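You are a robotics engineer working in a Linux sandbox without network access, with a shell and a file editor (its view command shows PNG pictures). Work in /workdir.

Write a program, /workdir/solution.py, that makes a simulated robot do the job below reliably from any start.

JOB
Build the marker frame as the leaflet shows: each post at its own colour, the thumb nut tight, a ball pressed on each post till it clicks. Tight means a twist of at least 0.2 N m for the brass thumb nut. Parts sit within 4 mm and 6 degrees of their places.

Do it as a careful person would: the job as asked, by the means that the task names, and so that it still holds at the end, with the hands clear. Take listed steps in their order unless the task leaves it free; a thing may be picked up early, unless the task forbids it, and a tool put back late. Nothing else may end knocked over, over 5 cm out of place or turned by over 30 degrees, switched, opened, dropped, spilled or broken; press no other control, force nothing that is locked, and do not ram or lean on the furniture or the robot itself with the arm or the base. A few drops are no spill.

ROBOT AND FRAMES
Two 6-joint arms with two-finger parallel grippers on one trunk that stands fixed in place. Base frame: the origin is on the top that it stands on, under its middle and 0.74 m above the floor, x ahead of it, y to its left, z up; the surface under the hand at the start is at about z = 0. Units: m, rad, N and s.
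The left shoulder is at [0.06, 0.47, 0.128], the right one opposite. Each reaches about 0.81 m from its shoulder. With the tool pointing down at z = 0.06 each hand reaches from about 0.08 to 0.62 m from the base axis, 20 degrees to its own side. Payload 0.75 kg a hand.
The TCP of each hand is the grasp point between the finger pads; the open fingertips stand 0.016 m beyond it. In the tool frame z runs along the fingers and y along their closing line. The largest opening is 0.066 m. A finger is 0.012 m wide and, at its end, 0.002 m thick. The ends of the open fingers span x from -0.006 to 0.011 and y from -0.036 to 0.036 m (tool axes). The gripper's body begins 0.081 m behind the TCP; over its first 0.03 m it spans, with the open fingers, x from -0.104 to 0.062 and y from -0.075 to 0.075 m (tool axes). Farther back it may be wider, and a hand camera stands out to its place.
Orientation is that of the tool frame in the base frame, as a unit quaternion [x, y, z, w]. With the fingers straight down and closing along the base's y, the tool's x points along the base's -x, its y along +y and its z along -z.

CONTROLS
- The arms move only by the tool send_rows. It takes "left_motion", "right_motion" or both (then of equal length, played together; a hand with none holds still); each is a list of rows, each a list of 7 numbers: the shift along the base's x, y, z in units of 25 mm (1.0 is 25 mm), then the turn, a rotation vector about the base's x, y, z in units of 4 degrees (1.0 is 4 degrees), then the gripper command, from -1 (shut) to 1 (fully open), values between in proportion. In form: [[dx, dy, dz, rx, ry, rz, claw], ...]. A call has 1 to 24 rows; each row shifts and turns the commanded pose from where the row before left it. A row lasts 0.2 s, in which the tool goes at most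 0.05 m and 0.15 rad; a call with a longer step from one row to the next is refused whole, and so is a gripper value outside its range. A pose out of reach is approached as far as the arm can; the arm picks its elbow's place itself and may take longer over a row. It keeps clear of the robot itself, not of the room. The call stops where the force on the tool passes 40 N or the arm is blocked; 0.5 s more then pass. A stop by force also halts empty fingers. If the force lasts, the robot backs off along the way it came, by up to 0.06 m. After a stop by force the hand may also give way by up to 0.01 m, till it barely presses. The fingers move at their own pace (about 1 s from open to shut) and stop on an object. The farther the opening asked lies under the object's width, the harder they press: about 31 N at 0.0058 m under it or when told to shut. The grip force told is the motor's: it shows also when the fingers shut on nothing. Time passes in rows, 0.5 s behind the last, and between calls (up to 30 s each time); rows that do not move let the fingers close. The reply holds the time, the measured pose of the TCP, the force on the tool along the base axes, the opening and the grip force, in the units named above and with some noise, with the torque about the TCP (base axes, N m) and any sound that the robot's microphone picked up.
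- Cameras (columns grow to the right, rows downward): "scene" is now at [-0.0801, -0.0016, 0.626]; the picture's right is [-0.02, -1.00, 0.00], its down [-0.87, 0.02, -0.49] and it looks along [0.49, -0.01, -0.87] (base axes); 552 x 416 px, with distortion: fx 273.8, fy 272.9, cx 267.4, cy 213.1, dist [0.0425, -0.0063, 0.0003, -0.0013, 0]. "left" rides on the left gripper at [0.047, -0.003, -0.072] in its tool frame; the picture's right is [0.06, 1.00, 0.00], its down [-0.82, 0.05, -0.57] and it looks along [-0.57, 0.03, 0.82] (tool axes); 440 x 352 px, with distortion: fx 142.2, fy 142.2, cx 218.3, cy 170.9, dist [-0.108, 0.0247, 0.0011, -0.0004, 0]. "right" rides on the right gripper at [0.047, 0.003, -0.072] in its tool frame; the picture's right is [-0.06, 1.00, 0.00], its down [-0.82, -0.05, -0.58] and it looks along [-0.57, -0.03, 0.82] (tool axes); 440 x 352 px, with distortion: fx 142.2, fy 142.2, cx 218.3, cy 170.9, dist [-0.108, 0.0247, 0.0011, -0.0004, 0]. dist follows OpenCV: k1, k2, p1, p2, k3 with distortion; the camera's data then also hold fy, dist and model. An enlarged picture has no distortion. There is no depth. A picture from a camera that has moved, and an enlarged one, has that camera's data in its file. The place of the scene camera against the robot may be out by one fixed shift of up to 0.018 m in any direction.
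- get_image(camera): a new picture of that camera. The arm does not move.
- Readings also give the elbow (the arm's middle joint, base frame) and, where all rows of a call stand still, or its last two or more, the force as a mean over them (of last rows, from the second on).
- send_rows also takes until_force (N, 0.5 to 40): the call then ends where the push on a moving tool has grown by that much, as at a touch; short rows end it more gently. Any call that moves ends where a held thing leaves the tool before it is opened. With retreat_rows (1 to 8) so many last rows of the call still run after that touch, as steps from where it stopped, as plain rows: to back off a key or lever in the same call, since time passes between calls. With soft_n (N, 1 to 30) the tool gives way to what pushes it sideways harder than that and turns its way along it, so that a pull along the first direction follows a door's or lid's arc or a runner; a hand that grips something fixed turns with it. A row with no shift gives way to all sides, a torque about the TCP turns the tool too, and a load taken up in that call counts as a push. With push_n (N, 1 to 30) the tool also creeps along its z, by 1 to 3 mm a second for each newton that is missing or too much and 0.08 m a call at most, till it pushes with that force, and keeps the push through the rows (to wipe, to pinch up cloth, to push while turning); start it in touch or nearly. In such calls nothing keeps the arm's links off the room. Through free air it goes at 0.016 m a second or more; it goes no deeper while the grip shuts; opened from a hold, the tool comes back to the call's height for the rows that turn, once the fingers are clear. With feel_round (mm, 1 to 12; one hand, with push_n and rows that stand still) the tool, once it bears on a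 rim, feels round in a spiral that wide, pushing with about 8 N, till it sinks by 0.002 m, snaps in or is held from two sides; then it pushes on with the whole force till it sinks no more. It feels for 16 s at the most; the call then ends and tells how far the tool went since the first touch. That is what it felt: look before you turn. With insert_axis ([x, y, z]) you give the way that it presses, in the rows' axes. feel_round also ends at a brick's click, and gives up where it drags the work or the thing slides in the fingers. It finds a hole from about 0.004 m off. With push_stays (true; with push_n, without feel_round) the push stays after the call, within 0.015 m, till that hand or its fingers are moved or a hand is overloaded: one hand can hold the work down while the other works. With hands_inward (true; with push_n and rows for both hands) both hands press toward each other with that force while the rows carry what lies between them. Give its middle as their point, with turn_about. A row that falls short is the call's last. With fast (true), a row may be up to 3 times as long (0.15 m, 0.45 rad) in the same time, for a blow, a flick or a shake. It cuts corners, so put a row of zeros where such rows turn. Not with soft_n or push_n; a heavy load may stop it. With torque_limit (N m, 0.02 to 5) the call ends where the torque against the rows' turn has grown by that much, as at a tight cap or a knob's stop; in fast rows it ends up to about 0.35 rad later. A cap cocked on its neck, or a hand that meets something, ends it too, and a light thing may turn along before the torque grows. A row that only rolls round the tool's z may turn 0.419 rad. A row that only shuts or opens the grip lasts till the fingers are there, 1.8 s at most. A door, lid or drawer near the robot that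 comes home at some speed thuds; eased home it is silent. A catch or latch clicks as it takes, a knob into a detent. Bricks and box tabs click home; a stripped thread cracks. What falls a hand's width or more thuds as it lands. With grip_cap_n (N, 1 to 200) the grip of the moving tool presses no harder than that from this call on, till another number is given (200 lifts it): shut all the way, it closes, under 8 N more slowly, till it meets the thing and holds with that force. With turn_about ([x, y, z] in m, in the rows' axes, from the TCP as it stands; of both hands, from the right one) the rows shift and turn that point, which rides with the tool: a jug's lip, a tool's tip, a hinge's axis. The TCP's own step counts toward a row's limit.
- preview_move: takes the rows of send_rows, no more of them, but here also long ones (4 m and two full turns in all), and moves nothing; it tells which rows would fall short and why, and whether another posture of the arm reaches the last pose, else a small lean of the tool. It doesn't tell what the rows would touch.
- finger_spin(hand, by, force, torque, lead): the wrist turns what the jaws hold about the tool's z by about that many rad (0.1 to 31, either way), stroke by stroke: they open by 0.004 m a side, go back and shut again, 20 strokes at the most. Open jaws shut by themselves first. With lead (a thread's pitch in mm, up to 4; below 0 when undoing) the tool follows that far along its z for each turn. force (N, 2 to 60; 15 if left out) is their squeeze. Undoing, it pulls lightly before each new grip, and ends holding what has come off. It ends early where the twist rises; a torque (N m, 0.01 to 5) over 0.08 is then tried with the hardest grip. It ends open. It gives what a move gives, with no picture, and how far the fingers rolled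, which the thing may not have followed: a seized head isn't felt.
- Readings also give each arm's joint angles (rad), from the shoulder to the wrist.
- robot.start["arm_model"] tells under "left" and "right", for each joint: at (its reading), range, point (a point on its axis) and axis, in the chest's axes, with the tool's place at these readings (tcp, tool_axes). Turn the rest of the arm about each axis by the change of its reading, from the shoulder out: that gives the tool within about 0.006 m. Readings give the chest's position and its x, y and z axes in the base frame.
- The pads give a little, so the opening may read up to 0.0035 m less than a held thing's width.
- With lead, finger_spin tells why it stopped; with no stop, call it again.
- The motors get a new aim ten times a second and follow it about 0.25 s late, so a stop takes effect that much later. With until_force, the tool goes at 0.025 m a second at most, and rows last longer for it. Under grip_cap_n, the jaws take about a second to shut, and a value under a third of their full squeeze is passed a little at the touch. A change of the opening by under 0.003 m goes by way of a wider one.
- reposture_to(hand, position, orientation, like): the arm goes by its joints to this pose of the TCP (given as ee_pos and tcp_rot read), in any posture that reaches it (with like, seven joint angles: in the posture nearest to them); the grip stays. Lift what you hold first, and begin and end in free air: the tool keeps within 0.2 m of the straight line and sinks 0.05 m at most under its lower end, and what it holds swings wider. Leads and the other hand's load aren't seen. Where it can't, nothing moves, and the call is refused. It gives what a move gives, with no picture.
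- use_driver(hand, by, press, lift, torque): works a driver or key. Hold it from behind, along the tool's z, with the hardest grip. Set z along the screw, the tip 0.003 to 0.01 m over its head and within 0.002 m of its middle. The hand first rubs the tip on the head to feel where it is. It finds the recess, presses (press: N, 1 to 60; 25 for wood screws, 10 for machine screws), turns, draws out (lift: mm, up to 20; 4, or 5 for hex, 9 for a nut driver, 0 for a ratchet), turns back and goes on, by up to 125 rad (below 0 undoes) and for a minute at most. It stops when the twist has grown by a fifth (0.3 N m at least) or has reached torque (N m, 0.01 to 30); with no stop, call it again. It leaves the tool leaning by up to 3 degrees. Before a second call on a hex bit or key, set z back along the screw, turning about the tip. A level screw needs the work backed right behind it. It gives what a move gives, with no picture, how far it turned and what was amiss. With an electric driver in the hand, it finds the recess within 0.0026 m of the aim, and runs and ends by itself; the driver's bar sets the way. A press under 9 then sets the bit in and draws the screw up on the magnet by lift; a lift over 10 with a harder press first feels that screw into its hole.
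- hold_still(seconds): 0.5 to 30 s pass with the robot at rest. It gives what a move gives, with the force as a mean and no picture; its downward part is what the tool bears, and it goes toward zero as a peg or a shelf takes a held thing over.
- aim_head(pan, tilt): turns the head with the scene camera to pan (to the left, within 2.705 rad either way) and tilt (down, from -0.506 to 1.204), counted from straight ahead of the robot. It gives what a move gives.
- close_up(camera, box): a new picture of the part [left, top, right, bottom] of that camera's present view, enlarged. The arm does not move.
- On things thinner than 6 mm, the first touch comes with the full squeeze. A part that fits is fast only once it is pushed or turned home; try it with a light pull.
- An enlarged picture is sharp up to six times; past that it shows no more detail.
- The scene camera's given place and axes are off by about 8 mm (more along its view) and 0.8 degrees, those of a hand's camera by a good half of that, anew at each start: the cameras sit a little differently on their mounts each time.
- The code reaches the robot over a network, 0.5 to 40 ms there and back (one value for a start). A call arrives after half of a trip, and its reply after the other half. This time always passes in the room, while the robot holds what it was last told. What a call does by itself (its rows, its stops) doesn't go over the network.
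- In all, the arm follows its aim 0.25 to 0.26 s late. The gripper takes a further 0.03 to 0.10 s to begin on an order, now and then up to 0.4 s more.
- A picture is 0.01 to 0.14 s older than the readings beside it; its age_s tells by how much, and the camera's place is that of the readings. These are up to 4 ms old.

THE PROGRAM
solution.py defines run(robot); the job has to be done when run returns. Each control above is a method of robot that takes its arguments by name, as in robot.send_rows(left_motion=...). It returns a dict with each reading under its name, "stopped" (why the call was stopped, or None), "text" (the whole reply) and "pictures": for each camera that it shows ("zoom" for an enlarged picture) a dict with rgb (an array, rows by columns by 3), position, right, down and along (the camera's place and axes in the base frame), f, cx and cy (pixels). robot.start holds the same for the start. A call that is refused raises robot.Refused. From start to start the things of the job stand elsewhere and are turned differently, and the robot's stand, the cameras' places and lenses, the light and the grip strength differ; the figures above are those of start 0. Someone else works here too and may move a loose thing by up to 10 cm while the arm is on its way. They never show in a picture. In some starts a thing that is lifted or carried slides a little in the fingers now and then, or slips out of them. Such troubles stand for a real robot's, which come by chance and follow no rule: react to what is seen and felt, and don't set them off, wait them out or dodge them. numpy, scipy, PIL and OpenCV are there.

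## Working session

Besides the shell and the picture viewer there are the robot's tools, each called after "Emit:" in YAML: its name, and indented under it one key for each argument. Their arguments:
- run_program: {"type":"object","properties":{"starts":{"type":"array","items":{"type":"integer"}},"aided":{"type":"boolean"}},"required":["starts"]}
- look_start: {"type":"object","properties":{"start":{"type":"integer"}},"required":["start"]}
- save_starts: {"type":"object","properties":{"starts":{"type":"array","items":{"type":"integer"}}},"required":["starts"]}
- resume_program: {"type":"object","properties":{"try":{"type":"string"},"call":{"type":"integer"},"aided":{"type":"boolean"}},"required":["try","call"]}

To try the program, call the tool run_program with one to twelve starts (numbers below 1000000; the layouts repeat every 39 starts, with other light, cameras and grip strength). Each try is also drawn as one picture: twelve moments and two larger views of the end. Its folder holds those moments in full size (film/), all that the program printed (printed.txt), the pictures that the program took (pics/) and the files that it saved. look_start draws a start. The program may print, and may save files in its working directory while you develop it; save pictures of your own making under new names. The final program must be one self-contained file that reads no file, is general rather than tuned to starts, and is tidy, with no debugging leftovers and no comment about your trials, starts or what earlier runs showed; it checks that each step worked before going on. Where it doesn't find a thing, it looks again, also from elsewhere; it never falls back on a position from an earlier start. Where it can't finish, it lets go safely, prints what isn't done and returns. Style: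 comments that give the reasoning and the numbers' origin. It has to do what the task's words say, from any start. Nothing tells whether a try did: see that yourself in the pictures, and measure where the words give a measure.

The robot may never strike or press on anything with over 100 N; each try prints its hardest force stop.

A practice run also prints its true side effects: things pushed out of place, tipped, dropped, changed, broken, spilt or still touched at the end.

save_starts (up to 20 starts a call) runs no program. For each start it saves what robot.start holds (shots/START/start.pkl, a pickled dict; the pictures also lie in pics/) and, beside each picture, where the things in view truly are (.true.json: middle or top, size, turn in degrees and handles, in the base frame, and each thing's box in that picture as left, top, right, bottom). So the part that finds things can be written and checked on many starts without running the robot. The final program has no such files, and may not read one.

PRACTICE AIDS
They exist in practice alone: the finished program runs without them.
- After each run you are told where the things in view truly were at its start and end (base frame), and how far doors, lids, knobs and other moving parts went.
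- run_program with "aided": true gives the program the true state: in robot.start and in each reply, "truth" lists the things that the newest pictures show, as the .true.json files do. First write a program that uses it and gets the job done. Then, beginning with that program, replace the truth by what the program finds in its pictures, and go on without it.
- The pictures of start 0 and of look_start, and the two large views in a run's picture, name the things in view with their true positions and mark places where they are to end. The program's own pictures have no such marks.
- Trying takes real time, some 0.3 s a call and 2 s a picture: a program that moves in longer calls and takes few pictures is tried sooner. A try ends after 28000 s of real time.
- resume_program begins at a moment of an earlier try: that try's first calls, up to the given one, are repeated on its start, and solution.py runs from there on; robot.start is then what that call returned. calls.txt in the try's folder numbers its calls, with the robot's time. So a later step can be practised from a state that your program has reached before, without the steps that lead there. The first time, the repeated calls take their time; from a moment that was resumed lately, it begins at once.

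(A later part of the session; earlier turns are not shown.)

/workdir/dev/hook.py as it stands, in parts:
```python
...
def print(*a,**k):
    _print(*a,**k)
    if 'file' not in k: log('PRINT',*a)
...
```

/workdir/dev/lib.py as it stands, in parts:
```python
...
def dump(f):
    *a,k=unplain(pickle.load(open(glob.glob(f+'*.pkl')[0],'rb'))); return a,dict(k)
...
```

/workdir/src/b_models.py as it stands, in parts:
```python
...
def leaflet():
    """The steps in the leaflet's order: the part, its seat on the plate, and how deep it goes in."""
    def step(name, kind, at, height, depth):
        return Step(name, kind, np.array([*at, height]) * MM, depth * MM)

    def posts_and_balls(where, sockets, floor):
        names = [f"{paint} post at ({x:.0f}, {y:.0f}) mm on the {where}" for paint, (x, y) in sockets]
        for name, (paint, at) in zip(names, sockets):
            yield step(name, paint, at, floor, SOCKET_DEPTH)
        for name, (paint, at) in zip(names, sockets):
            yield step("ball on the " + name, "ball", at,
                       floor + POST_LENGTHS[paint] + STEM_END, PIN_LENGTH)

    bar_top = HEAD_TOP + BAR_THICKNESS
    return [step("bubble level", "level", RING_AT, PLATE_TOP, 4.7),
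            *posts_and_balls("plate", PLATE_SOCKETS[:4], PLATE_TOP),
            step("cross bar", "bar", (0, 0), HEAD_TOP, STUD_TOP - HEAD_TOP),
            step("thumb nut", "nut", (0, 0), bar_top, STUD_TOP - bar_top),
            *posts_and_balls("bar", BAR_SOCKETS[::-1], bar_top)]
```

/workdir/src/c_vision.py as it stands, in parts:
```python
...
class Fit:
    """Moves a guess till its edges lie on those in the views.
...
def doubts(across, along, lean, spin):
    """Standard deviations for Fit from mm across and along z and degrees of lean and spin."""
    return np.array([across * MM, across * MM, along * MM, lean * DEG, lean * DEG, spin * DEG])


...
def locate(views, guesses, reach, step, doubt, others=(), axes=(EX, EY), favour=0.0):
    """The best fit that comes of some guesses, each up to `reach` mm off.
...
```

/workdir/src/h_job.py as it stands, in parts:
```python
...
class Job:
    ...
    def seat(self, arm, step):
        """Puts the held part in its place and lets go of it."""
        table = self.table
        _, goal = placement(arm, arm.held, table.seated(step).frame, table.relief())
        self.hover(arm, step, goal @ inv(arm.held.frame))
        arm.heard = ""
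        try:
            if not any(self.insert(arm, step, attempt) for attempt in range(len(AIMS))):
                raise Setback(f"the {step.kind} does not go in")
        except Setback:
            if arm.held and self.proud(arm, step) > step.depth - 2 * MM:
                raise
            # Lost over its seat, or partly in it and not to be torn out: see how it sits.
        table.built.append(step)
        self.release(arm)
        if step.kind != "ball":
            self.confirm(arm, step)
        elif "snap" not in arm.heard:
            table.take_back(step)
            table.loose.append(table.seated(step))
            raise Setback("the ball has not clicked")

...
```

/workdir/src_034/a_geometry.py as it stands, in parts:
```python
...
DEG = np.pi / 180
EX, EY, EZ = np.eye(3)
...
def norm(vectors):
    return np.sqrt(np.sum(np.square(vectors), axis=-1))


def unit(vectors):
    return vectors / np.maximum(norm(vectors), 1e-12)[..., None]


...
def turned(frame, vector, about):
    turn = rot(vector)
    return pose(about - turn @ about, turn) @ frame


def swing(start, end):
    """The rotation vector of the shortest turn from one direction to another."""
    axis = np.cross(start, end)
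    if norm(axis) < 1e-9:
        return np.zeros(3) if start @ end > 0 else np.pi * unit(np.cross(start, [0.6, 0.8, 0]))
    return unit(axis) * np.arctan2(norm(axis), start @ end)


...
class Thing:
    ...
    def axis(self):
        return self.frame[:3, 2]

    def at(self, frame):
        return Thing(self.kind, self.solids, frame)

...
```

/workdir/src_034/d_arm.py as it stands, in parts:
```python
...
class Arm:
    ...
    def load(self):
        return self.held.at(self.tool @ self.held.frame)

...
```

```bash
cd /workdir; for s in 105 111 112 113 114 116 119 120 131 136 147; do echo == $s; awk '/FAULT/{on=1} on&&/FAULT|mouth|home|push_n.: (8|13)|snap|PRINT|PLAN/{print} /PLAN/{if(on){n++; if(n>=2&&!bad){on=0;n=0}; bad=0}} /PRINT/{bad=1}' runs/035_start$s/log.txt | sed -e 's/ T \[[^]]*\]//; s/on the plate//; s/  */ /g; s/Setback: //' | cut -c1-100 | awk '{ $1=""; print}' | head -n 26 | grep -v "^ #[0-9]* mouth" ; done
```

```text
== 105
 #370 FAULT cock 8.476750343673075 [ 1. -0. -0.2]
 #380 {'push_n': 8} F [1.4, 1.8, 4.9] w 0.0222 []
 #384 {'push_n': 13} F [2.6, 2.8, 14.3] w 0.0222 []
 #385 home True [ 1.5 -0. 1.3 3.3 7.4 0. ]
 #387 PRINT the ball has not clicked
 #398 PLAN ball on the red post at (-75, 48) mm right cost 0.1 ball[282 -62 116] t1 lean 12
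 #427 {'push_n': 8} F [0.1, -0.4, 8.4] w 0.0222 ['heard: snap']
 #428 home True [ 1.4 0.3 -1.1 0.4 -0.4 0. ]
 #442 PLAN ball on the blue post at (0, 48) mm right cost 1.2 ball[ 280 -196 27] t1 lean 12
 #559 FAULT cock 7.412444890709154 [ 1. -0. -0.2]
 #568 {'push_n': 8} F [3.7, 3.3, 11.8] w 0.0225 []
 #572 {'push_n': 13} F [4.3, 3.3, 16.0] w 0.0225 []
 #573 home True [ 1.5 -2.1 -0.2 4.7 5.6 -0. ]
 #575 PRINT the ball has not clicked
 #586 PLAN ball on the blue post at (-75, -48) mm right cost 0.1 ball[378 -46 97] t0 lean 12
 #600 {} F [-4.4, -4.8, 0.9] w 0.0225 ['heard: snap']
 #618 {'push_n': 8} F [1.9, 3.4, 9.6] w 0.0225 []
 #622 {'push_n': 13} F [4.6, 4.3, 15.2] w 0.0225 []
 #623 home True [-0.3 -0.4 -0.3 0.3 -0.1 0. ]
 #625 PRINT the ball has not clicked
 #702 PLAN ball on the blue post at (-75, -48) mm right cost 1.3 ball[ 146 -195 17] t0 lean 12
== 111
 #553 FAULT cock 8.408399981000066 [-1. 0. 0.2]
 #567 {'push_n': 8} F [0.4, 3.7, 11.1] w 0.0224 []
 #571 {'push_n': 13} F [-0.3, 1.6, 15.6] w 0.0224 []
 #572 home True [-1.4 -0.1 0.4 0.2 -0.1 0. ]
 #574 PRINT the ball has not clicked
 #589 PLAN ball on the blue post at (-75, -48) mm right cost 0.1 ball[234 -81 97] t0 lean 12
 #619 {'push_n': 8} F [0.0, -2.5, 8.9] w 0.0224 ['heard: snap']
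 #620 home True [ 1.5 -0.2 0.5 0.7 -0.3 0. ]
 #637 PLAN cross bar right cost 3.0 bar[ 410 -341 9] t10 lean 4
 #1086 FAULT cock 9.862229878929352 [-1. -0. 0.2]
 #1098 {'push_n': 8} F [-0.6, 3.0, 10.1] w 0.0227 []
 #1099 home False [ 0.8 0.8 6.5 0.1 -0.4 0. ]
 #1104 PRINT the ball has swung in the fingers
 #1123 PRINT the right arm was stopped: row 7 (row 7: the arm can't take that pose from this pos
 #1295 PLAN ball on the yellow post at (-58, 0) mm on the bar left cost 12.3 ball[131 -96 12] t1
 #1301 PRINT the ball lies otherwise than it seemed from afar
 #1317 PLAN ball on the yellow post at (-58, 0) mm on the bar right cost 6.8 ball[131 -95 12] t1
 #1348 {'push_n': 8} F [1.0, 0.0, 10.3] w 0.0224 ['heard: snap']
 #1349 home True [0.7 0.4 0.6 0.6 1. 0. ]
 #1366 PRINT The marker frame is built.
== 112
 #514 FAULT cock 9.706294485785271 [0. 1. 0.]
 #530 {'push_n': 8} F [-0.4, -1.2, 11.3] w 0.0223 []
 #534 {'push_n': 13} F [1.1, -1.3, 14.9] w 0.0221 ['heard: snap']
 #535 home True [ 0.9 -0.2 -0.7 8.3 -5.5 -0. ]
 #553 PLAN ball on the blue post at (-75, -48) mm right cost 1.3 ball[ 282 -226 27] t1 lean 11
 #592 {'push_n': 8} F [0.5, -0.3, 10.6] w 0.0223 ['heard: snap']
 #593 home True [ 0.5 2.4 -0. 0.5 -0.4 -0. ]
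 #610 PLAN cross bar right cost 3.9 bar[ 423 -120 -3] t1 lean -0
 #1132 FAULT cock 7.853548545113584 [-1. -0. 0.2]
 #1145 {'push_n': 8} F [0.3, 6.4, 13.7] w 0.0221 []
 #1149 {'push_n': 13} F [-0.7, 5.3, 16.9] w 0.0221 []
 #1150 home True [-2.2 1.6 0.1 -1.6 -7. 0. ]
 #1152 PRINT the ball has not clicked
 #1313 PRINT no ball is to be found
 #1466 PRINT no ball is to be found
 #1623 PRINT no ball is to be found
 #1694 PRINT no ball lies so that a hand can bring it to its place
 #1853 PRINT no ball is to be found
 #2007 PRINT no ball is to be found
 #2007 PRINT Not done: ball on the yellow post at (-58, 0) mm on the bar
== 113
 #415 FAULT cock 8.812044914843229 [ 0.9 -0. -0.4]
 #424 {'push_n': 8} F [0.8, -1.7, 10.8] w 0.0223 []
 #425 home False [ 1.5 -1.1 7.4 -0.6 -0.4 0. ]
 #442 {'push_n': 8} F [0.9, -2.0, 12.0] w 0.0223 ['heard: snap']
 #443 home True [ 1.5 -1.8 -0.2 -0.7 -0.5 -0. ]
 #463 PLAN ball on the blue post at (0, 48) mm left cost 1.2 ball[ 119 -109 17] t0 lean 22
 #501 {'push_n': 8} F [0.3, -1.1, 10.6] w 0.0229 []
 #502 home False [-0. -1.5 6.8 -0.4 -0. 0. ]
 #515 {'push_n': 8} F [0.3, 1.1, 9.4] w 0.0226 ['heard: snap']
 #516 home True [ 0.5 -0.6 -0.2 -0.5 -0.4 -0. ]
 #536 PLAN ball on the yellow post at (75, -48) mm right cost 1.2 ball[ 269 -150 27] t0 lean 12
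 #1130 FAULT cock 8.981920915904979 [-1. -0. 0.2]
 #1142 {'push_n': 8} F [0.4, 3.5, 5.7] w 0.0226 []
 #1146 {'push_n': 13} F [0.0, 5.8, 16.2] w 0.0226 []
 #1147 home True [-2.6 -0.1 0.2 -0.9 -8.4 0. ]
 #1149 PRINT the ball has not clicked
 #1167 PLAN ball on the red post at (96, 0) mm on the bar right cost 0.1 ball[162 -11 199] t0 le
 #1199 {'push_n': 8} F [2.2, 6.0, 9.7] w 0.0229 ['heard: snap']
 #1200 home True [ 0.3 0.1 -0.6 0.8 0.1 -0. ]
 #1220 PLAN ball on the yellow post at (-58, 0) mm on the bar right cost 1.9 ball[ 141 -204 17]
== 114
 #505 FAULT cock 9.136030923295767 [-0.9 -0. 0.4]
 #512 {'push_n': 8} F [0.6, 3.2, 7.2] w 0.0224 []
 #516 {'push_n': 13} F [0.0, 5.6, 14.2] w 0.0224 []
 #517 home True [-3.4 0.2 -0.1 -1. -9.3 0. ]
 #519 PRINT the ball has not clicked
 #530 PLAN ball on the blue post at (-75, -48) mm left cost 0.1 ball[228 120 96] t0 lean 12
 #535 PRINT the ball lies otherwise than it seemed from afar
 #617 PLAN ball on the blue post at (-75, -48) mm right cost 2.3 ball[ 99 -168 12] t72 lean 34
 #622 PRINT the ball lies otherwise than it seemed from afar
 #633 PLAN ball on the blue post at (-75, -48) mm right cost 1.7 ball[ 104 -167 17] t0 lean 22
 #660 {} F [2.8, 10.3, 8.3] w 0.0224 ['heard: snap']
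 #669 {'push_n': 8} F [-1.5, -5.1, 13.3] w 0.0212 []
 #670 home True [ 2.2 -4.5 25.1 -2.1 0.6 0. ]
 #683 PLAN cross bar left cost 14.9 bar[403 85 -2] t0 lean -25 via bar[ 49 149 0] t0
 #1082 FAULT cock 8.279550581684102 [-0.9 -0. 0.4]
 #1093 {'push_n': 8} F [1.1, 4.9, 10.5] w 0.0226 []
 #1097 {'push_n': 13} F [0.0, 4.3, 14.7] w 0.0226 []
 #1098 home True [-1.2 -0.6 -0. -2. -8.5 0. ]
 #1100 PRINT the ball has not clicked
 #1111 PLAN ball on the red post at (96, 0) mm on the bar right cost 0.1 ball[242 -56 199] t0 le
 #1116 PRINT the ball lies otherwise than it seemed from afar
 #1188 PLAN ball on the red post at (96, 0) mm on the bar right cost 1.7 ball[176 62 17] t0 lean
 #1197 PRINT the ball lies otherwise than it seemed from afar
== 116
 #482 FAULT cock 8.245981028280474 [ 1. 0. -0.2]
 #497 {'push_n': 8} F [4.1, 7.3, 10.2] w 0.0226 []
 #498 home False [-0.2 2.7 7.7 1.6 -0.5 -0. ]
 #516 {'push_n': 8} F [1.3, 1.6, 9.0] w 0.0226 ['heard: snap']
 #517 home True [ 1.4 2.1 -0.1 0.2 0. 0. ]
 #537 PLAN ball on the yellow post at (75, -48) mm right cost 1.3 ball[ 60 -97 17] t0 lean 12
 #558 FAULT cock 7.236543667398529 [0. 1. 0.]
 #566 {'push_n': 8} F [0.8, -0.5, 10.4] w 0.0226 []
 #570 {'push_n': 13} F [1.1, -0.3, 16.9] w 0.0225 ['heard: snap']
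 #571 home True [ 1.5 0.9 -0.5 3.1 -0.9 0. ]
 #591 PLAN ball on the blue post at (-75, -48) mm right cost 1.5 ball[ 300 -277 27] t1 lean 23
== 119
 #450 FAULT cock 9.624860551197509 [-0.9 -0. 0.4]
 #460 {'push_n': 8} F [0.2, 0.1, 10.4] w 0.0227 []
 #461 home False [ 1.7 -0. 3.3 -0.2 -0.1 0. ]
 #475 {'push_n': 8} F [0.6, -1.0, 3.9] w 0.0227 []
 #476 home False [ 1.1 -2.5 -26.8 -0.7 -0.5 0. ]
 #480 PRINT there is nothing under the ball to take it
 #516 PRINT no blue lies so that a hand can bring it to its place
 #524 PRINT no blue lies so that a hand can bring it to its place
 #581 PRINT no blue lies so that a hand can bring it to its place
 #589 PRINT no blue lies so that a hand can bring it to its place
 #597 PRINT no blue lies so that a hand can bring it to its place
 #657 PRINT no blue lies so that a hand can bring it to its place
 #665 PRINT no blue lies so that a hand can bring it to its place
 #673 PRINT no blue lies so that a hand can bring it to its place
 #673 PRINT Not done: blue post at (0, 48) mm ; ball on the blue post at (0, 48) mm on the plate
== 120
 #465 FAULT cock 6.561008186721985 [-0.9 -0. 0.4]
 #478 {'push_n': 8} F [0.9, -1.1, 3.5] w 0.0227 []
 #482 {'push_n': 13} F [1.1, 0.7, 16.9] w 0.0227 []
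 #483 home True [ 2.2 -0.6 0.5 -4.9 4.9 -0. ]
 #485 PRINT the ball has not clicked
 #500 PLAN ball on the red post at (-75, 48) mm left cost 0.1 ball[367 151 116] t0 lean 12
 #528 {'push_n': 8} F [0.8, -1.8, 8.7] w 0.0224 ['heard: snap']
 #529 home True [ 1.2 -0.5 -0.1 0.1 0. -0. ]
 #545 PLAN ball on the blue post at (0, 48) mm left cost 1.2 ball[ 88 -81 17] t0 lean 12
 #625 FAULT cock 9.600978685902088 [ 0. -1. 0.]
 #634 {'push_n': 8} F [2.9, 6.3, 8.9] w 0.0224 []
 #635 home False [ 0.8 0. 6.8 0.4 -0.2 -0. ]
 #651 {'push_n': 8} F [5.1, 8.9, 11.1] w 0.0224 []
 #652 home False [ 0.4 0.6 7.6 1.1 -0.6 -0. ]
 #670 {'push_n': 8} F [5.5, 8.9, 10.9] w 0.0213 []
 #671 home False [ 1. 0.7 7.3 -0. -0. 0. ]
 #685 {'push_n': 8} F [3.0, 5.0, 9.4] w 0.0205 []
 #689 {'push_n': 13} F [2.4, 4.8, 15.5] w 0.0205 []
 #690 home True [-1.5 -1.8 -0.8 0.9 -0.5 -0. ]
 #692 PRINT the ball has not clicked
== 131
 #539 FAULT cock 7.5533723906434584 [-0.9 0. 0.4]
 #546 {'push_n': 8} F [1.0, 0.3, 9.6] w 0.0227 []
 #550 {'push_n': 13} F [-0.1, 0.9, 15.5] w 0.0227 []
 #551 home True [ 2.2 0.6 -0.5 -5.3 5.2 0. ]
 #553 PRINT the ball has not clicked
 #568 PLAN ball on the yellow post at (75, -48) mm right cost 0.2 ball[336 42 76] t0 lean 22
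 #603 {'push_n': 8} F [1.4, 3.1, 9.6] w 0.023 ['heard: snap']
 #604 home True [-0.3 1.6 0.4 0.2 -0.2 0. ]
 #622 PLAN ball on the blue post at (-75, -48) mm left cost 2.6 ball[ 292 -142 27] t1 lean 31
 #649 FAULT cock 8.462737582835643 [-0. 1. -0.]
 #657 {'push_n': 8} F [0.3, -0.1, 10.0] w 0.0227 []
 #661 {'push_n': 13} F [-1.6, 2.8, 15.9] w 0.0227 ['heard: snap']
 #662 home True [-0.1 -0.8 -0.2 -2.7 -7.1 -0.1]
 #680 PLAN cross bar right cost 10.7 bar[ 388 -162 9] t5 lean -40
 #685 PRINT the bar is not where it was seen
 #701 PLAN cross bar right cost 11.5 bar[ 455 -126 1] t1 lean 12 via bar[167 -18 0] t0
 #747 PLAN cross bar left cost 3.5 bar[167 -19 0] t0 lean -0
== 136
 #514 FAULT cock 6.300396608975589 [-1. 0. 0.2]
 #524 {'push_n': 8} F [-0.8, 0.6, 9.0] w 0.0224 []
 #525 home False [ 0.5 -0.7 0.5 0.2 0.1 -0. ]
 #541 {'push_n': 8} F [1.3, -1.1, 10.0] w 0.0224 ['heard: snap']
 #542 home True [-0.3 -0.3 -0.5 0.5 -0.1 -0. ]
 #557 PLAN ball on the yellow post at (75, -48) mm right cost 1.3 ball[ 63 -125 17] t0 lean 12
 #587 {'push_n': 8} F [1.0, 4.5, 8.8] w 0.0224 ['heard: snap']
 #588 home True [-0.6 0.5 -0.2 0.2 -0.2 -0. ]
 #604 PLAN ball on the blue post at (-75, -48) mm right cost 1.4 ball[ 203 -264 27] t0 lean 12
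 #632 FAULT cock 9.113027838848947 [-1. -0. 0.2]
 #642 {'push_n': 8} F [0.3, 2.1, 11.2] w 0.0224 []
 #646 {'push_n': 13} F [0.5, 3.5, 15.4] w 0.0224 []
 #647 home True [-1.8 1.7 -0.2 -2.2 -9. 0.1]
 #649 PRINT the ball has not clicked
 #662 PLAN ball on the blue post at (-75, -48) mm right cost 0.1 ball[276 20 97] t0 lean 12
 #693 {'push_n': 8} F [1.7, 2.9, 10.6] w 0.0226 ['heard: snap']
 #694 home True [ 1.2 0.3 0. 0.4 -0.4 0. ]
 #710 PLAN cross bar right cost 3.7 bar[ 364 -141 -2] t0 lean -0
== 147
 #441 FAULT cock 9.251751310339221 [ 1. -0. -0.2]
 #450 {'push_n': 8} F [2.6, 9.4, 12.1] w 0.0222 []
 #454 {'push_n': 13} F [2.7, 7.5, 16.5] w 0.0222 []
 #455 home True [ 1.1 -0.4 0.6 2.4 9.3 -0. ]
 #457 PRINT the ball has not clicked
 #475 PLAN ball on the red post at (-75, 48) mm left cost 0.1 ball[153 87 117] t0 lean 12
 #499 {'push_n': 8} F [0.1, -1.2, 10.3] w 0.022 ['heard: snap']
 #500 home True [ 0.8 0.3 -0.2 -0.4 -0.2 -0. ]
 #520 PLAN ball on the blue post at (0, 48) mm right cost 1.2 ball[ 307 -201 28] t0 lean 12
 #663 FAULT cock 7.210575867402566 [-1. -0. 0.2]
 #671 {'push_n': 8} F [-0.5, 2.1, 11.2] w 0.0215 []
 #675 {'push_n': 13} F [0.5, 2.8, 14.5] w 0.0205 ['heard: snap']
 #676 home True [ 0.1 -0. -2.5 -1.3 -7.2 0. ]
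 #696 PLAN cross bar right cost 3.3 bar[ 79 -250 0] t1 lean -1
 #729 {'push_n': 8} F [1.3, 3.3, 14.9] w 0.0232 []
 #730 home True [ 0.5 -0.2 0.1 0.2 0. -0.4]
 #755 PLAN thumb nut right cost 3.0 nut[ 171 -254 0] t1 lean 1
```

```bash
cd /workdir; grep -A48 "PLAN thumb nut" runs/035_start120/log.txt | cut -c1-200 | head -64; grep -n -B6 -A8 "can't take" runs/035_start111/log.txt | cut -c1-200 | head -24
```

```text
 917 #875  PLAN thumb nut right cost 10.7 nut[ 240 -311    0] t1 lean -13 via nut[102   0   0] t0
 935 #882  take nut[ 239 -311   -1] t1 sup 0.95 n 80 [-0.9  0.4 -0.6 -1.   0.5  0. ] o163
 938 #885  take nut[ 239 -311   -1] t1 sup 0.87 n 170 [-0.  -0.  -0.1 -0.6  0.1  0. ] o164
 938 #885  same sup 0.81 n 90
 942 #890  same sup 0.69 n 83
 942 #890  check_hold nut[ 241 -312   23] t2 sup 0.79 n 95 [ 0.2  0.5  0.3 -0.  -0.   0. ] o165
 942 #890  check_hold nut[ 241 -312   23] t3 sup 0.85 n 102 [ 0.3  0.4  0.1 -1.4 -0.3  0. ] o166
 942 #890  held w 24.6 32.7 [-0.4 -0.1 -1.2  1.   1.1  0.2]
 948 #894  same sup 0.70 n 85
 948 #894  check_hold nut[100  -1  18] t1 sup 0.69 n 84 [-0.  -0.3  0.7  0.1 -0.  -0. ] o167
 948 #894  check_hold nut[100  -1  18] t2 sup 0.71 n 86 [-0.1  0.   0.7  2.3  0.1 -0. ] o168
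 963 #912  survey plate[339  67   0] t0 tray[ 300 -164    0] t0 rack[153 284   0] t0 red[193 351   4] t0 yellow[105 345   4] t1 ball[ 130 -164   17] t0 ball[240  -8  12] t71 nut[102  -1   0] t0
 963 #912  o169
 963 #912  PLAN thumb nut left cost 3.0 nut[102  -1   0] t0 lean 0 
 978 #917  take nut[102  -1   1] t1 sup 0.95 n 90 [-0.1 -0.6  1.  -0.3  0.6  0. ] o170
 983 #924  take nut[102  -1   1] t1 sup 0.92 n 199 [-0.  -0.1 -0.1  0.5 -0.1 -0. ] o171
 983 #924  same sup 0.93 n 112
 991 #934  same sup 0.65 n 79
 991 #934  check_hold nut[101  -2  25] t1 sup 0.77 n 92 [ 0.5 -0.6 -0.6  0.   0.  -0. ] o172
 991 #934  check_hold nut[101  -1  25] t3 sup 0.82 n 95 [ 0.4 -0.2 -0.5  2.6  0.7 -0. ] o173
 991 #934  held w 24.6 33.0 [-0.2 -0.   1.4 -1.9  1.9 -0. ]
 993 #935  {} F [-0.4, -2.1, 2.1] T [0.09, -0.05, -0.01] w 0.0 ['stopped in row 8 (left hand): the held thing left the tool; the commanded pose is now the measured one']
 993 #935  PRINT Setback: the fingers have lost the nut
1004 #950  survey plate[339  67   0] t0 tray[ 300 -164    0] t0 rack[153 284   0] t0 red[193 351   4] t0 yellow[105 345   4] t1 ball[ 130 -164   17] t0 ball[240  -8  12] t71 nut[ 38 -52  14] t180
1004 #950  o174
1004 #950  PLAN thumb nut right cost 24.8 nut[ 38 -52  14] t180 lean -130 via nut[180  -4  14] t96
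1049 #957  take nut[ 35 -49  16] t178 sup 0.68 n 73 [-2.7  3.2  2.4 -2.2 -0.1 -0. ] o175
1050 #958  {} F [0.0, -5.2, 3.3] T [-0.05, 0.12, 0.18] w 0.0397 ["right hand out of reach, approached as far as the arm can: row 2 (row 2: the arm would meet the robot's body; short by 0.004 m and 0.0
1050 #958  PRINT Setback: the right arm was stopped: row 2 (row 2: the arm would meet the robot's body; short by 0.004 m and 0.0 rad)
1065 #975  survey plate[339  67   0] t0 tray[ 300 -164    0] t0 rack[153 284   0] t0 red[193 351   4] t0 yellow[105 345   4] t1 ball[ 130 -164   17] t0 ball[240  -8  12] t71 nut[ 35 -49  16] t178
1065 #975  o176
1322 #1105  PLAN thumb nut right cost 13.0 nut[ 36 -54   1] t2 lean -27 via nut[102   0   0] t0
1342 #1109  {} F [0.1, 0.1, 3.2] T [-0.17, 0.01, 0.1] w 0.0397 ["right hand out of reach, approached as far as the arm can: row 16 (row 16: the arm would meet the robot's body; short by 0.006 m and 0.
1342 #1109  PRINT Setback: the right arm was stopped: row 16 (row 16: the arm would meet the robot's body; short by 0.006 m and 0.0 rad)
1357 #1125  survey plate[339  67   0] t0 tray[ 300 -164    0] t0 rack[153 284   0] t0 red[193 351   4] t0 yellow[105 345   4] t1 ball[ 130 -164   17] t0 ball[240  -8  12] t71 nut[ 36 -54   1] t2
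1357 #1125  o177
1357 #1125  PLAN thumb nut right cost 16.0 nut[ 36 -54   1] t2 lean -27 via nut[102   0   0] t0
1378 #1129  {} F [0.0, 1.8, 2.2] T [-0.18, 0.02, 0.1] w 0.0397 ["right hand out of reach, approached as far as the arm can: row 16 (row 16: the arm would meet the robot's body; short by 0.003 m and 0.
1378 #1129  PRINT Setback: the right arm was stopped: row 16 (row 16: the arm would meet the robot's body; short by 0.003 m and 0.0 rad)
1394 #1145  survey plate[339  67   0] t0 tray[ 300 -164    0] t0 rack[153 284   0] t0 red[193 351   4] t0 yellow[105 345   4] t1 ball[ 130 -164   17] t0 ball[240  -8  12] t71 nut[ 36 -54   1] t2
1394 #1145  o178
1394 #1145  PLAN thumb nut right cost 18.6 nut[ 36 -54   1] t2 lean 44 via nut[104   1   2] t16
1421 #1149  {} F [0.2, 0.4, 4.0] T [-0.11, 0.1, 0.18] w 0.0397 ["right hand out of reach, approached as far as the arm can: row 14 (row 14: the arm would meet the robot's body; short by 0.003 m and 0.
1421 #1149  PRINT Setback: the right arm was stopped: row 14 (row 14: the arm would meet the robot's body; short by 0.003 m and 0.0 rad)
1435 #1165  survey plate[339  67   0] t0 tray[ 300 -164    0] t0 rack[153 284   0] t0 red[193 351   4] t0 yellow[105 345   4] t1 ball[ 130 -164   17] t0 ball[240  -8  12] t71 nut[ 36 -54   1] t2
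1435 #1165  o179
1692 #1295  PLAN thumb nut right cost 20.3 nut[ 35 -53   0] t1 lean -26 via nut[102   0   0] t0
1720 #1299  {} F [0.3, 0.0, 3.4] T [-0.17, 0.02, 0.1] w 0.0397 ["right hand out of reach, approached as far as the arm can: row 16 (row 16: the arm would meet the robot's body; short by 0.009 m and 0.
1720 #1299  PRINT Setback: the right arm was stopped: row 16 (row 16: the arm would meet the robot's body; short by 0.009 m and 0.0 rad)
1735 #1315  survey plate[339  67   0] t0 tray[ 300 -164    0] t0 rack[153 284   0] t0 red[193 351   4] t0 yellow[105 345   4] t1 ball[ 130 -164   17] t0 ball[240  -8  12] t71 nut[ 35 -53   0] t1
1735 #1315  o180
1735 #1315  PLAN thumb nut right cost 23.2 nut[ 35 -53   0] t1 lean 43 via nut[104   1   2] t15
1766 #1319  {} F [1.7, 0.7, 2.6] T [-0.07, 0.12, 0.19] w 0.0397 ["right hand out of reach, approached as far as the arm can: row 14 (row 14: the arm would meet the robot's body; short by 0.008 m and 0
1766 #1319  PRINT Setback: the right arm was stopped: row 14 (row 14: the arm would meet the robot's body; short by 0.008 m and 0.0 rad)
1780 #1336  survey plate[339  67   0] t0 tray[ 300 -164    0] t0 rack[153 284   0] t0 red[193 351   4] t0 yellow[105 345   4] t1 ball[ 130 -164   17] t0 ball[240  -8  12] t71 nut[ 35 -53   0] t1
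1780 #1336  o181
1780 #1336  PLAN thumb nut right cost 24.3 nut[ 35 -53   0] t1 lean -26 via nut[102   0   0] t0
1813 #1340  {} F [1.1, 0.1, 3.4] T [-0.2, -0.01, 0.12] w 0.0397 ["right hand out of reach, approached as far as the arm can: row 16 (row 16: the arm would meet the robot's body; short by 0.008 m and 0
1813 #1340  PRINT Setback: the right arm was stopped: row 16 (row 16: the arm would meet the robot's body; short by 0.008 m and 0.0 rad)
1828 #1344  PRINT Not done: thumb nut; red post at (96, 0) mm on the bar; yellow post at (-58, 0) mm on the bar; ball on the red post at (96, 0) mm on the bar; ball on the yellow post at (-58, 0) mm o
438-1198 #1104  PRINT Setback: the ball has swung in the fingers
439-1202 #1118  survey plate[299 -21   0] t0 tray[ 320 -268    0] t0 rack[324 275   0] t0
440-1202 #1118  o226
441-1211 #1122  same sup 0.66 n 61
442-1211 #1122  check_hold ball[124 117  33] t73 sup 0.69 n 64 [ 0.  -0.1  0.1 -0.  -0.  -0. ] o227
443-1211 #1122  check_hold ball[124 117  34] t40 sup 0.83 n 72 [  0.   -0.1   0.1 -32.6   3.5   5.5] o228
444:1213 #1123  {} F [-1.1, 1.1, 5.9] T [-0.24, -0.01, -0.11] w 0.0227 ["right hand out of reach, approached as far as the arm can: row 7 (row 7: the arm can't take that pose from this posture; short 
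445:1213 #1123  PRINT Setback: the right arm was stopped: row 7 (row 7: the arm can't take that pose from this posture; short by 0.007 m and 0.017 rad)
446-1220 #1138  survey plate[299 -21   0] t0 rack[324 275   0] t0
447-1220 #1138  o229
448-1229 #1144  same sup 0.81 n 61
449-1229 #1144  check_hold ball[ 132 -113   36] t0 sup 0.85 n 64 [-0.1  0.1  0.2  0.   0.   0. ] o230
450-1229 #1144  check_hold ball[ 132 -113   36] t0 sup 0.85 n 64 [-0.1  0.1  0.2  0.   0.   0. ] o231
451-1244 #1163  survey plate[299 -21   0] t0 tray[ 320 -268    0] t0 rack[325 276   0] t0 ball[130 -94  12] t106
452-1244 #1163  o232
453-1488 #1295  PLAN ball on the yellow post at (-58, 0) mm on the bar left cost 12.3 ball[131 -96  12] t125 lean -103 via ball[78 66 12] t72
```

```bash
cd /workdir; sed -n 421,438p runs/035_start111/log.txt | cut -c1-150; cat dev/mont.py; sed -n 930,937p runs/035_start120/calls.txt | cut -c1-250
```

```text
1179 #1086  FAULT cock 9.862229878929352 [-1.  -0.   0.2]
1179 #1086  sight_seat plate[299 -21   0] t0 sup 0.79 n 836 [ 0.  -0.   0.4 -0.3 -0.1  0. ] o218
1179 #1086  measure_skew bar[299 -20  84] t0 sup 0.97 n 156 [ 0.2 -0.1 -0.   0.   0.2  0.1] o219
1179 #1086  skew 0.2
1183 #1090  sight_seat plate[299 -21   0] t0 sup 0.79 n 712 [ 0.6 -0.5 -0.1 -0.  -0.1 -0.1] o220
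1183 #1090  measure_skew bar[299 -21  85] t0 sup 0.96 n 132 [ 0.1 -0.2  0.3  0.   0.1  0.1] o221
1183 #1090  skew 0.3
1189 #1097  mouth [ 1.8  1.6  6.8  0.  -0.4  0. ] 8.3
1191 #1098  {'push_n': 8} F [-0.6, 3.0, 10.1] T [-0.2, 0.08, -0.05] w 0.0227 []
1194 #1099  {'push_n': 1} F [0.5, 0.2, 4.2] T [0.03, -0.05, 0.01] w 0.0227 []
1194 #1099  home False [ 0.8  0.8  6.5  0.1 -0.4  0. ]
1198 #1104  same sup 0.70 n 63
1198 #1104  check_hold ball[241 -31 229] t1 sup 0.70 n 63 [-0.1 -0.2  0.   0.  -0.  -0. ] o222
1198 #1104  check_hold ball[241 -30 229] t65 sup 0.81 n 68 [ -0.1  -0.1  -0.1  64.  -14.7  -0.2] o223
1198 #1104  sight_seat plate[299 -21   0] t0 sup 0.80 n 855 [-0.3  0.2 -0.1  0.   0.1  0. ] o224
1198 #1104  measure_skew bar[299 -21  84] t0 sup 0.96 n 155 [ 0.2 -0.1 -0.   0.   0.1  0. ] o225
1198 #1104  skew 0.3
1198 #1104  PRINT Setback: the ball has swung in the fingers
import sys, cv2, numpy as np
def montage(files, out, cols=3, scale=1.0, labels=None):
    ims=[cv2.imread(f) if isinstance(f,str) else f for f in files]
    ims=[cv2.resize(i,None,fx=scale,fy=scale,interpolation=cv2.INTER_AREA if scale<1 else cv2.INTER_CUBIC) for i in ims]
    h=max(i.shape[0] for i in ims); w=max(i.shape[1] for i in ims)
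    rows=(len(ims)+cols-1)//cols
    M=np.zeros((rows*h,cols*w,3),np.uint8)
    for k,i in enumerate(ims):
        y,x=k//cols*h,k%cols*w
        M[y:y+i.shape[0],x:x+i.shape[1]]=i
        lab = labels[k] if labels else (files[k][-40:] if isinstance(files[k],str) else str(k))
        cv2.putText(M,str(lab),(x+3,y+14),0,0.45,(0,255,255),1)
    cv2.imwrite(out,M)
if __name__=='__main__':
    montage(sys.argv[4:],sys.argv[1],int(sys.argv[2]),float(sys.argv[3]))
930 987.6 s send_rows
931 988.5 s send_rows
932 990.0 s send_rows
933 991.0 s hold_still
934 991.0 s close_up
935 993.2 s send_rows
936 996.6 s send_rows
937 1000.1 s send_rows
```

```bash
cd /workdir; python3 dev/mont.py view/m.png 3 0.7 runs/035_start120/o173*.jpg runs/035_start111/o22[23]*.jpg runs/035_start111/o22[78]*.jpg runs/035_start111/o230*.jpg
```

```text
(no output)
```

View /workdir/view/m.png

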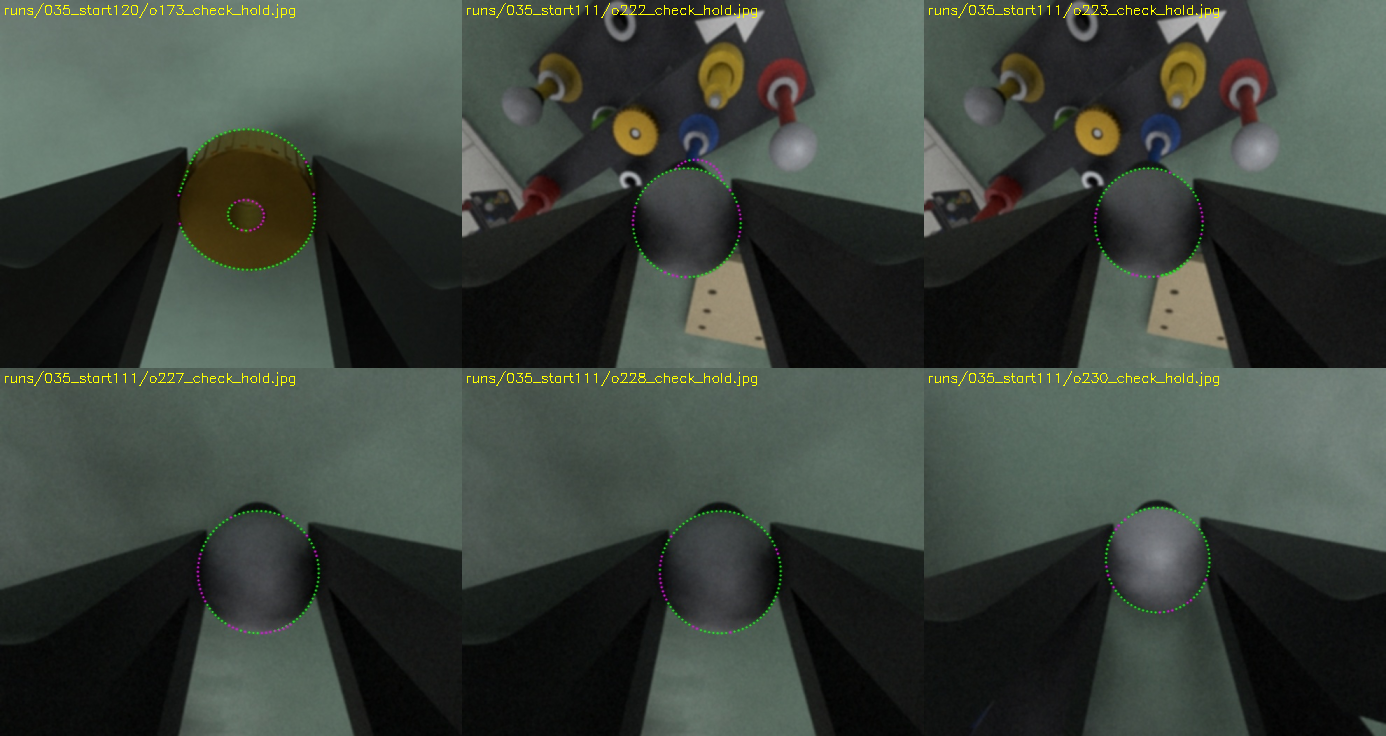

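```bash
cd /workdir/dev; cat > h2.py <<'E'
from lib import *
import multiprocessing as mp,re
cv2.setNumThreads(1)
def one(a):
    f,caution=a
    (views,guesses,reach,step,doubt,others),k=dump(f[:-4]); load=guesses[0]
    if load.kind!='ball': return
    y=(views[0].frame@views[0].riders[0].frame)[:3,1]
    G=lambda l,most:[l.at(turned(l.frame,y*a*DEG,l.place)) for a in sorted(np.linspace(-most,most,17),key=abs)]
    same=Fit(views,load,doubts(.1,.1,.2,.2),others)
    slid=locate(views,[load],12,1,doubts(1,1,.2,.2),others,axes=[EZ])
    d=lambda t:np.round(swing(load.axis,t.axis)@(views[0].frame@views[0].riders[0].frame)[:3,:3]/DEG)
    out={}
    for name,g in (('40',G(load,40)),('90',G(load,90)),('vis',[x for i,x in enumerate(G(load,40)) if i==0 or x.axis@unit(views[0].eye-x.place)<np.cos(35*DEG)])):
        s=locate(views,g,12,1,doubts(1,1,3,2),others,axes=[EZ],favour=caution)
        out[name]=d(s.thing) if s.support>.45 and s.merit>max(same.merit,slid.merit)+caution*s.count else np.zeros(3)
    b=slid.thing if slid.merit>same.merit else load
    stem=Thing('stem',b.solids[1:],b.frame); o=[*others,Thing('s',b.solids[:1],b.frame)]
    s0=Fit(views,stem,doubts(.1,.1,.5,.5),o)
    s1=max((Fit(views,g,doubts(.1,.1,4,4),o) for g in G(stem,40)),key=lambda f:f.merit)
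    out['stem']=d(s1.thing) if s1.support>.6 and s1.count>=s0.count+5 else np.zeros(3)
    return f,caution,out,(s0.count,s1.count,round(s1.support,2))
if __name__=='__main__':
    F=[]
    for f in sorted(glob.glob('/workdir/runs/03[245]_*/o*_check_hold.pkl')):
        D=pickle.load(open(f,'rb')); k=dict(D[-1])
        if 'favour' in k and D[1][0]['kind']=='ball': F.append((f,k['favour']))
    with mp.Pool(2) as p: R=p.map(one,F)
    print(collections.Counter(r[1] for r in R))
    for f,c,out,n in R:
        if max(norm(v) for v in out.values())>3.5: print(f[14:-15].replace('_start','_'),c,' '.join('%s%s'%(k,np.int32(v)) for k,v in out.items() if v.any()),*n)
E
time python3 h2.py
```

```text
Counter({0.12: 245, 0.05: 241})
032_16/o171 0.12 stem[ 4 10 -1] 2 7 0.88
032_18/o075 0.12 40[-6  0  1] 90[-6  0  1] vis[-6  0  1] stem[-6  0  1] 3 19 1.0
032_25/o082 0.12 stem[-2 30  0] 0 6 0.75
034_100/o069 0.05 40[ 9 -2 -2] 90[ 9 -2 -2] vis[ 9 -2 -2] stem[ 9 -1 -2] 2 19 1.0
034_101/o068 0.12 stem[ 1 -4  0] 2 13 1.0
034_101/o184 0.05 40[ 0 -4  0] 90[ 0 -4  0] vis[ 0 -4  0] 33 33 1.0
034_105/o061 0.12 stem[ 7  4 -1] 0 10 0.71
034_105/o064 0.05 vis[  0 -10  -1] 0 0 0.0
034_105/o067 0.05 40[  0 -39  -5] vis[ 0 -5 -1] 0 0 0.0
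034_105/o070 0.05 vis[ 0 28  4] stem[ 4 23  5] 0 5 0.62
034_105/o073 0.05 stem[ 2 27  5] 0 6 0.75
034_105/o076 0.05 40[  1 -20  -2] 90[ 0 11  1] vis[ 0 32  4] stem[ 2 28  5] 0 6 0.75
034_105/o082 0.05 vis[  1 -18  -2] 0 1 0.12
034_107/o061 0.12 stem[ 0 -4  0] 5 16 1.0
034_111/o217 0.05 40[ 5 -1 -3] 90[ 5 -1 -3] vis[ 5 -1 -3] stem[ 5 -1 -3] 5 31 0.97
035_105/o077 0.12 40[-8  0  2] 90[-8  0  2] vis[-8  0  2] stem[-8  0  2] 3 15 0.88
035_105/o083 0.05 40[  0 -40   0] 90[  0 -67   0] stem[12 28 -2] 0 9 0.64
035_105/o085 0.12 stem[ 6 32 -1] 0 9 0.69
035_105/o116 0.12 40[-7 -1  1] 90[-7 -1  1] vis[-7 -1  1] stem[-8  2  2] 3 12 0.86
035_105/o140 0.05 40[ 0 -4  0] 90[ 0 -4  0] vis[ 0 -4  0] stem[ 0 -4  0] 4 14 0.88
035_105/o148 0.05 40[-7  0  1] 90[-7  0  1] vis[-7  0  1] stem[-7  0  1] 4 18 0.95
035_105/o165 0.12 40[  0 -25   0] 90[  0 -22   0] vis[ -8 -10   2] stem[-8 -9  2] 1 13 0.81
035_105/o176 0.12 40[-1 -4  0] 90[-1 -4  0] vis[-1 -4  0] 16 16 0.89
035_111/o223 0.05 40[  0 -29   5] 90[ -5 -64  13] 1 4 0.44
035_111/o228 0.12 40[ 4 34 -5] 90[ 4 33 -5] 0 1 0.09
035_111/o231 0.12 stem[10 32 -2] 0 10 0.77
035_112/o095 0.12 40[-1 -9  0] 90[-1 -9  0] vis[-1 -9  0] 0 1 0.04
035_112/o229 0.12 40[ 7  0 -1] 90[ 7  0 -1] vis[ 7  0 -1] stem[ 7  0 -2] 3 16 0.94
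035_113/o077 0.05 40[-8  0  3] 90[-8  0  3] vis[-8  0  3] stem[-8 -1  3] 2 21 1.0
035_113/o222 0.12 stem[ 9  0 -2] 2 10 0.91
035_114/o098 0.05 stem[ 0 -4  0] 17 23 1.0
035_114/o104 0.12 40[ 8  0 -3] 90[ 8  0 -3] vis[ 8  0 -3] stem[ 8  0 -3] 3 23 0.96
035_114/o220 0.12 40[ 8  0 -3] 90[ 8  0 -3] vis[ 8  0 -3] stem[ 8  0 -3] 3 18 1.0
035_114/o231 0.05 40[-1 -6  1] 90[-1 -7  1] vis[-1 -6  1] stem[ 0 -5  1] 36 42 1.0
035_115/o086 0.12 40[ 7  0 -1] 90[ 7  0 -1] vis[ 7  0 -1] stem[ 7  0 -2] 3 18 1.0
035_115/o104 0.05 stem[ 0 -5  0] 11 25 1.0
035_115/o115 0.12 40[0 5 0] 90[0 5 0] vis[0 5 0] 32 32 1.0
035_115/o126 0.05 40[0 5 0] 90[0 4 0] vis[0 5 0] stem[0 4 0] 14 21 0.95
035_115/o134 0.05 40[-1  6  0] 90[-1  6  0] vis[-1  6  0] 22 23 1.0
035_115/o143 0.12 40[ 2  5 -1] 90[ 2  5 -1] vis[ 2  5 -1] stem[12 28 -8] 9 34 0.89
035_116/o086 0.05 40[-8  0  2] 90[-8  0  2] vis[-8  0  2] stem[-8  0  2] 3 18 0.9
035_119/o092 0.05 40[ 9  0 -3] 90[ 9  0 -3] vis[ 9  0 -3] stem[ 9  0 -4] 2 21 0.91
035_120/o082 0.05 40[-2 -1  1] 90[-2 -1  1] vis[-2 -1  1] stem[-1 -5  0] 4 22 1.0
035_120/o088 0.12 40[ 6  0 -2] 90[ 6  0 -2] vis[ 6  0 -2] stem[ 6  0 -2] 4 23 1.0
035_120/o114 0.12 stem[-5 16  1] 0 5 0.62
035_120/o118 0.05 40[ 0 -5  0] 90[  0 -11   0] vis[ 0 10  0] stem[ 0 11  0] 0 9 0.75
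035_120/o126 0.05 stem[-10  19  -2] 0 9 0.75
035_120/o130 0.12 vis[-11  19  -2] stem[-11  19  -2] 0 16 1.0
035_131/o095 0.12 40[ 7  0 -3] 90[ 7  0 -3] vis[ 7  0 -3] stem[ 7  0 -3] 3 19 1.0
035_131/o116 0.12 40[ 0 -8  0] 90[ 0 -8  0] vis[ 0 -8  0] stem[ 0 -8  0] 4 23 1.0
035_131/o244 0.05 90[-1 -4  1] 37 37 1.0
035_136/o095 0.05 40[ 6  0 -1] 90[ 6  0 -1] vis[ 6  0 -1] stem[ 7 -1 -1] 3 13 0.93
035_136/o117 0.12 40[ 9  0 -2] 90[ 9  0 -2] vis[ 9  0 -2] stem[10  1 -2] 3 17 1.0
035_147/o077 0.12 40[-9  0  2] 90[-9  0  2] vis[-9  0  2] stem[-9  0  2] 2 16 0.94
035_147/o118 0.12 40[ 7  0 -2] 90[ 7  0 -2] vis[ 7  0 -2] stem[ 7  1 -2] 0 11 0.92
035_147/o229 0.05 40[  0 -30   0] 90[  0 -22   0] vis[ 0 -5  0] 0 0 0.0
035_147/o236 0.05 40[0 5 0] 90[0 5 0] vis[0 5 0] 41 39 1.0
real	1m8.196s
user	2m11.436s
sys	0m0.242s
```

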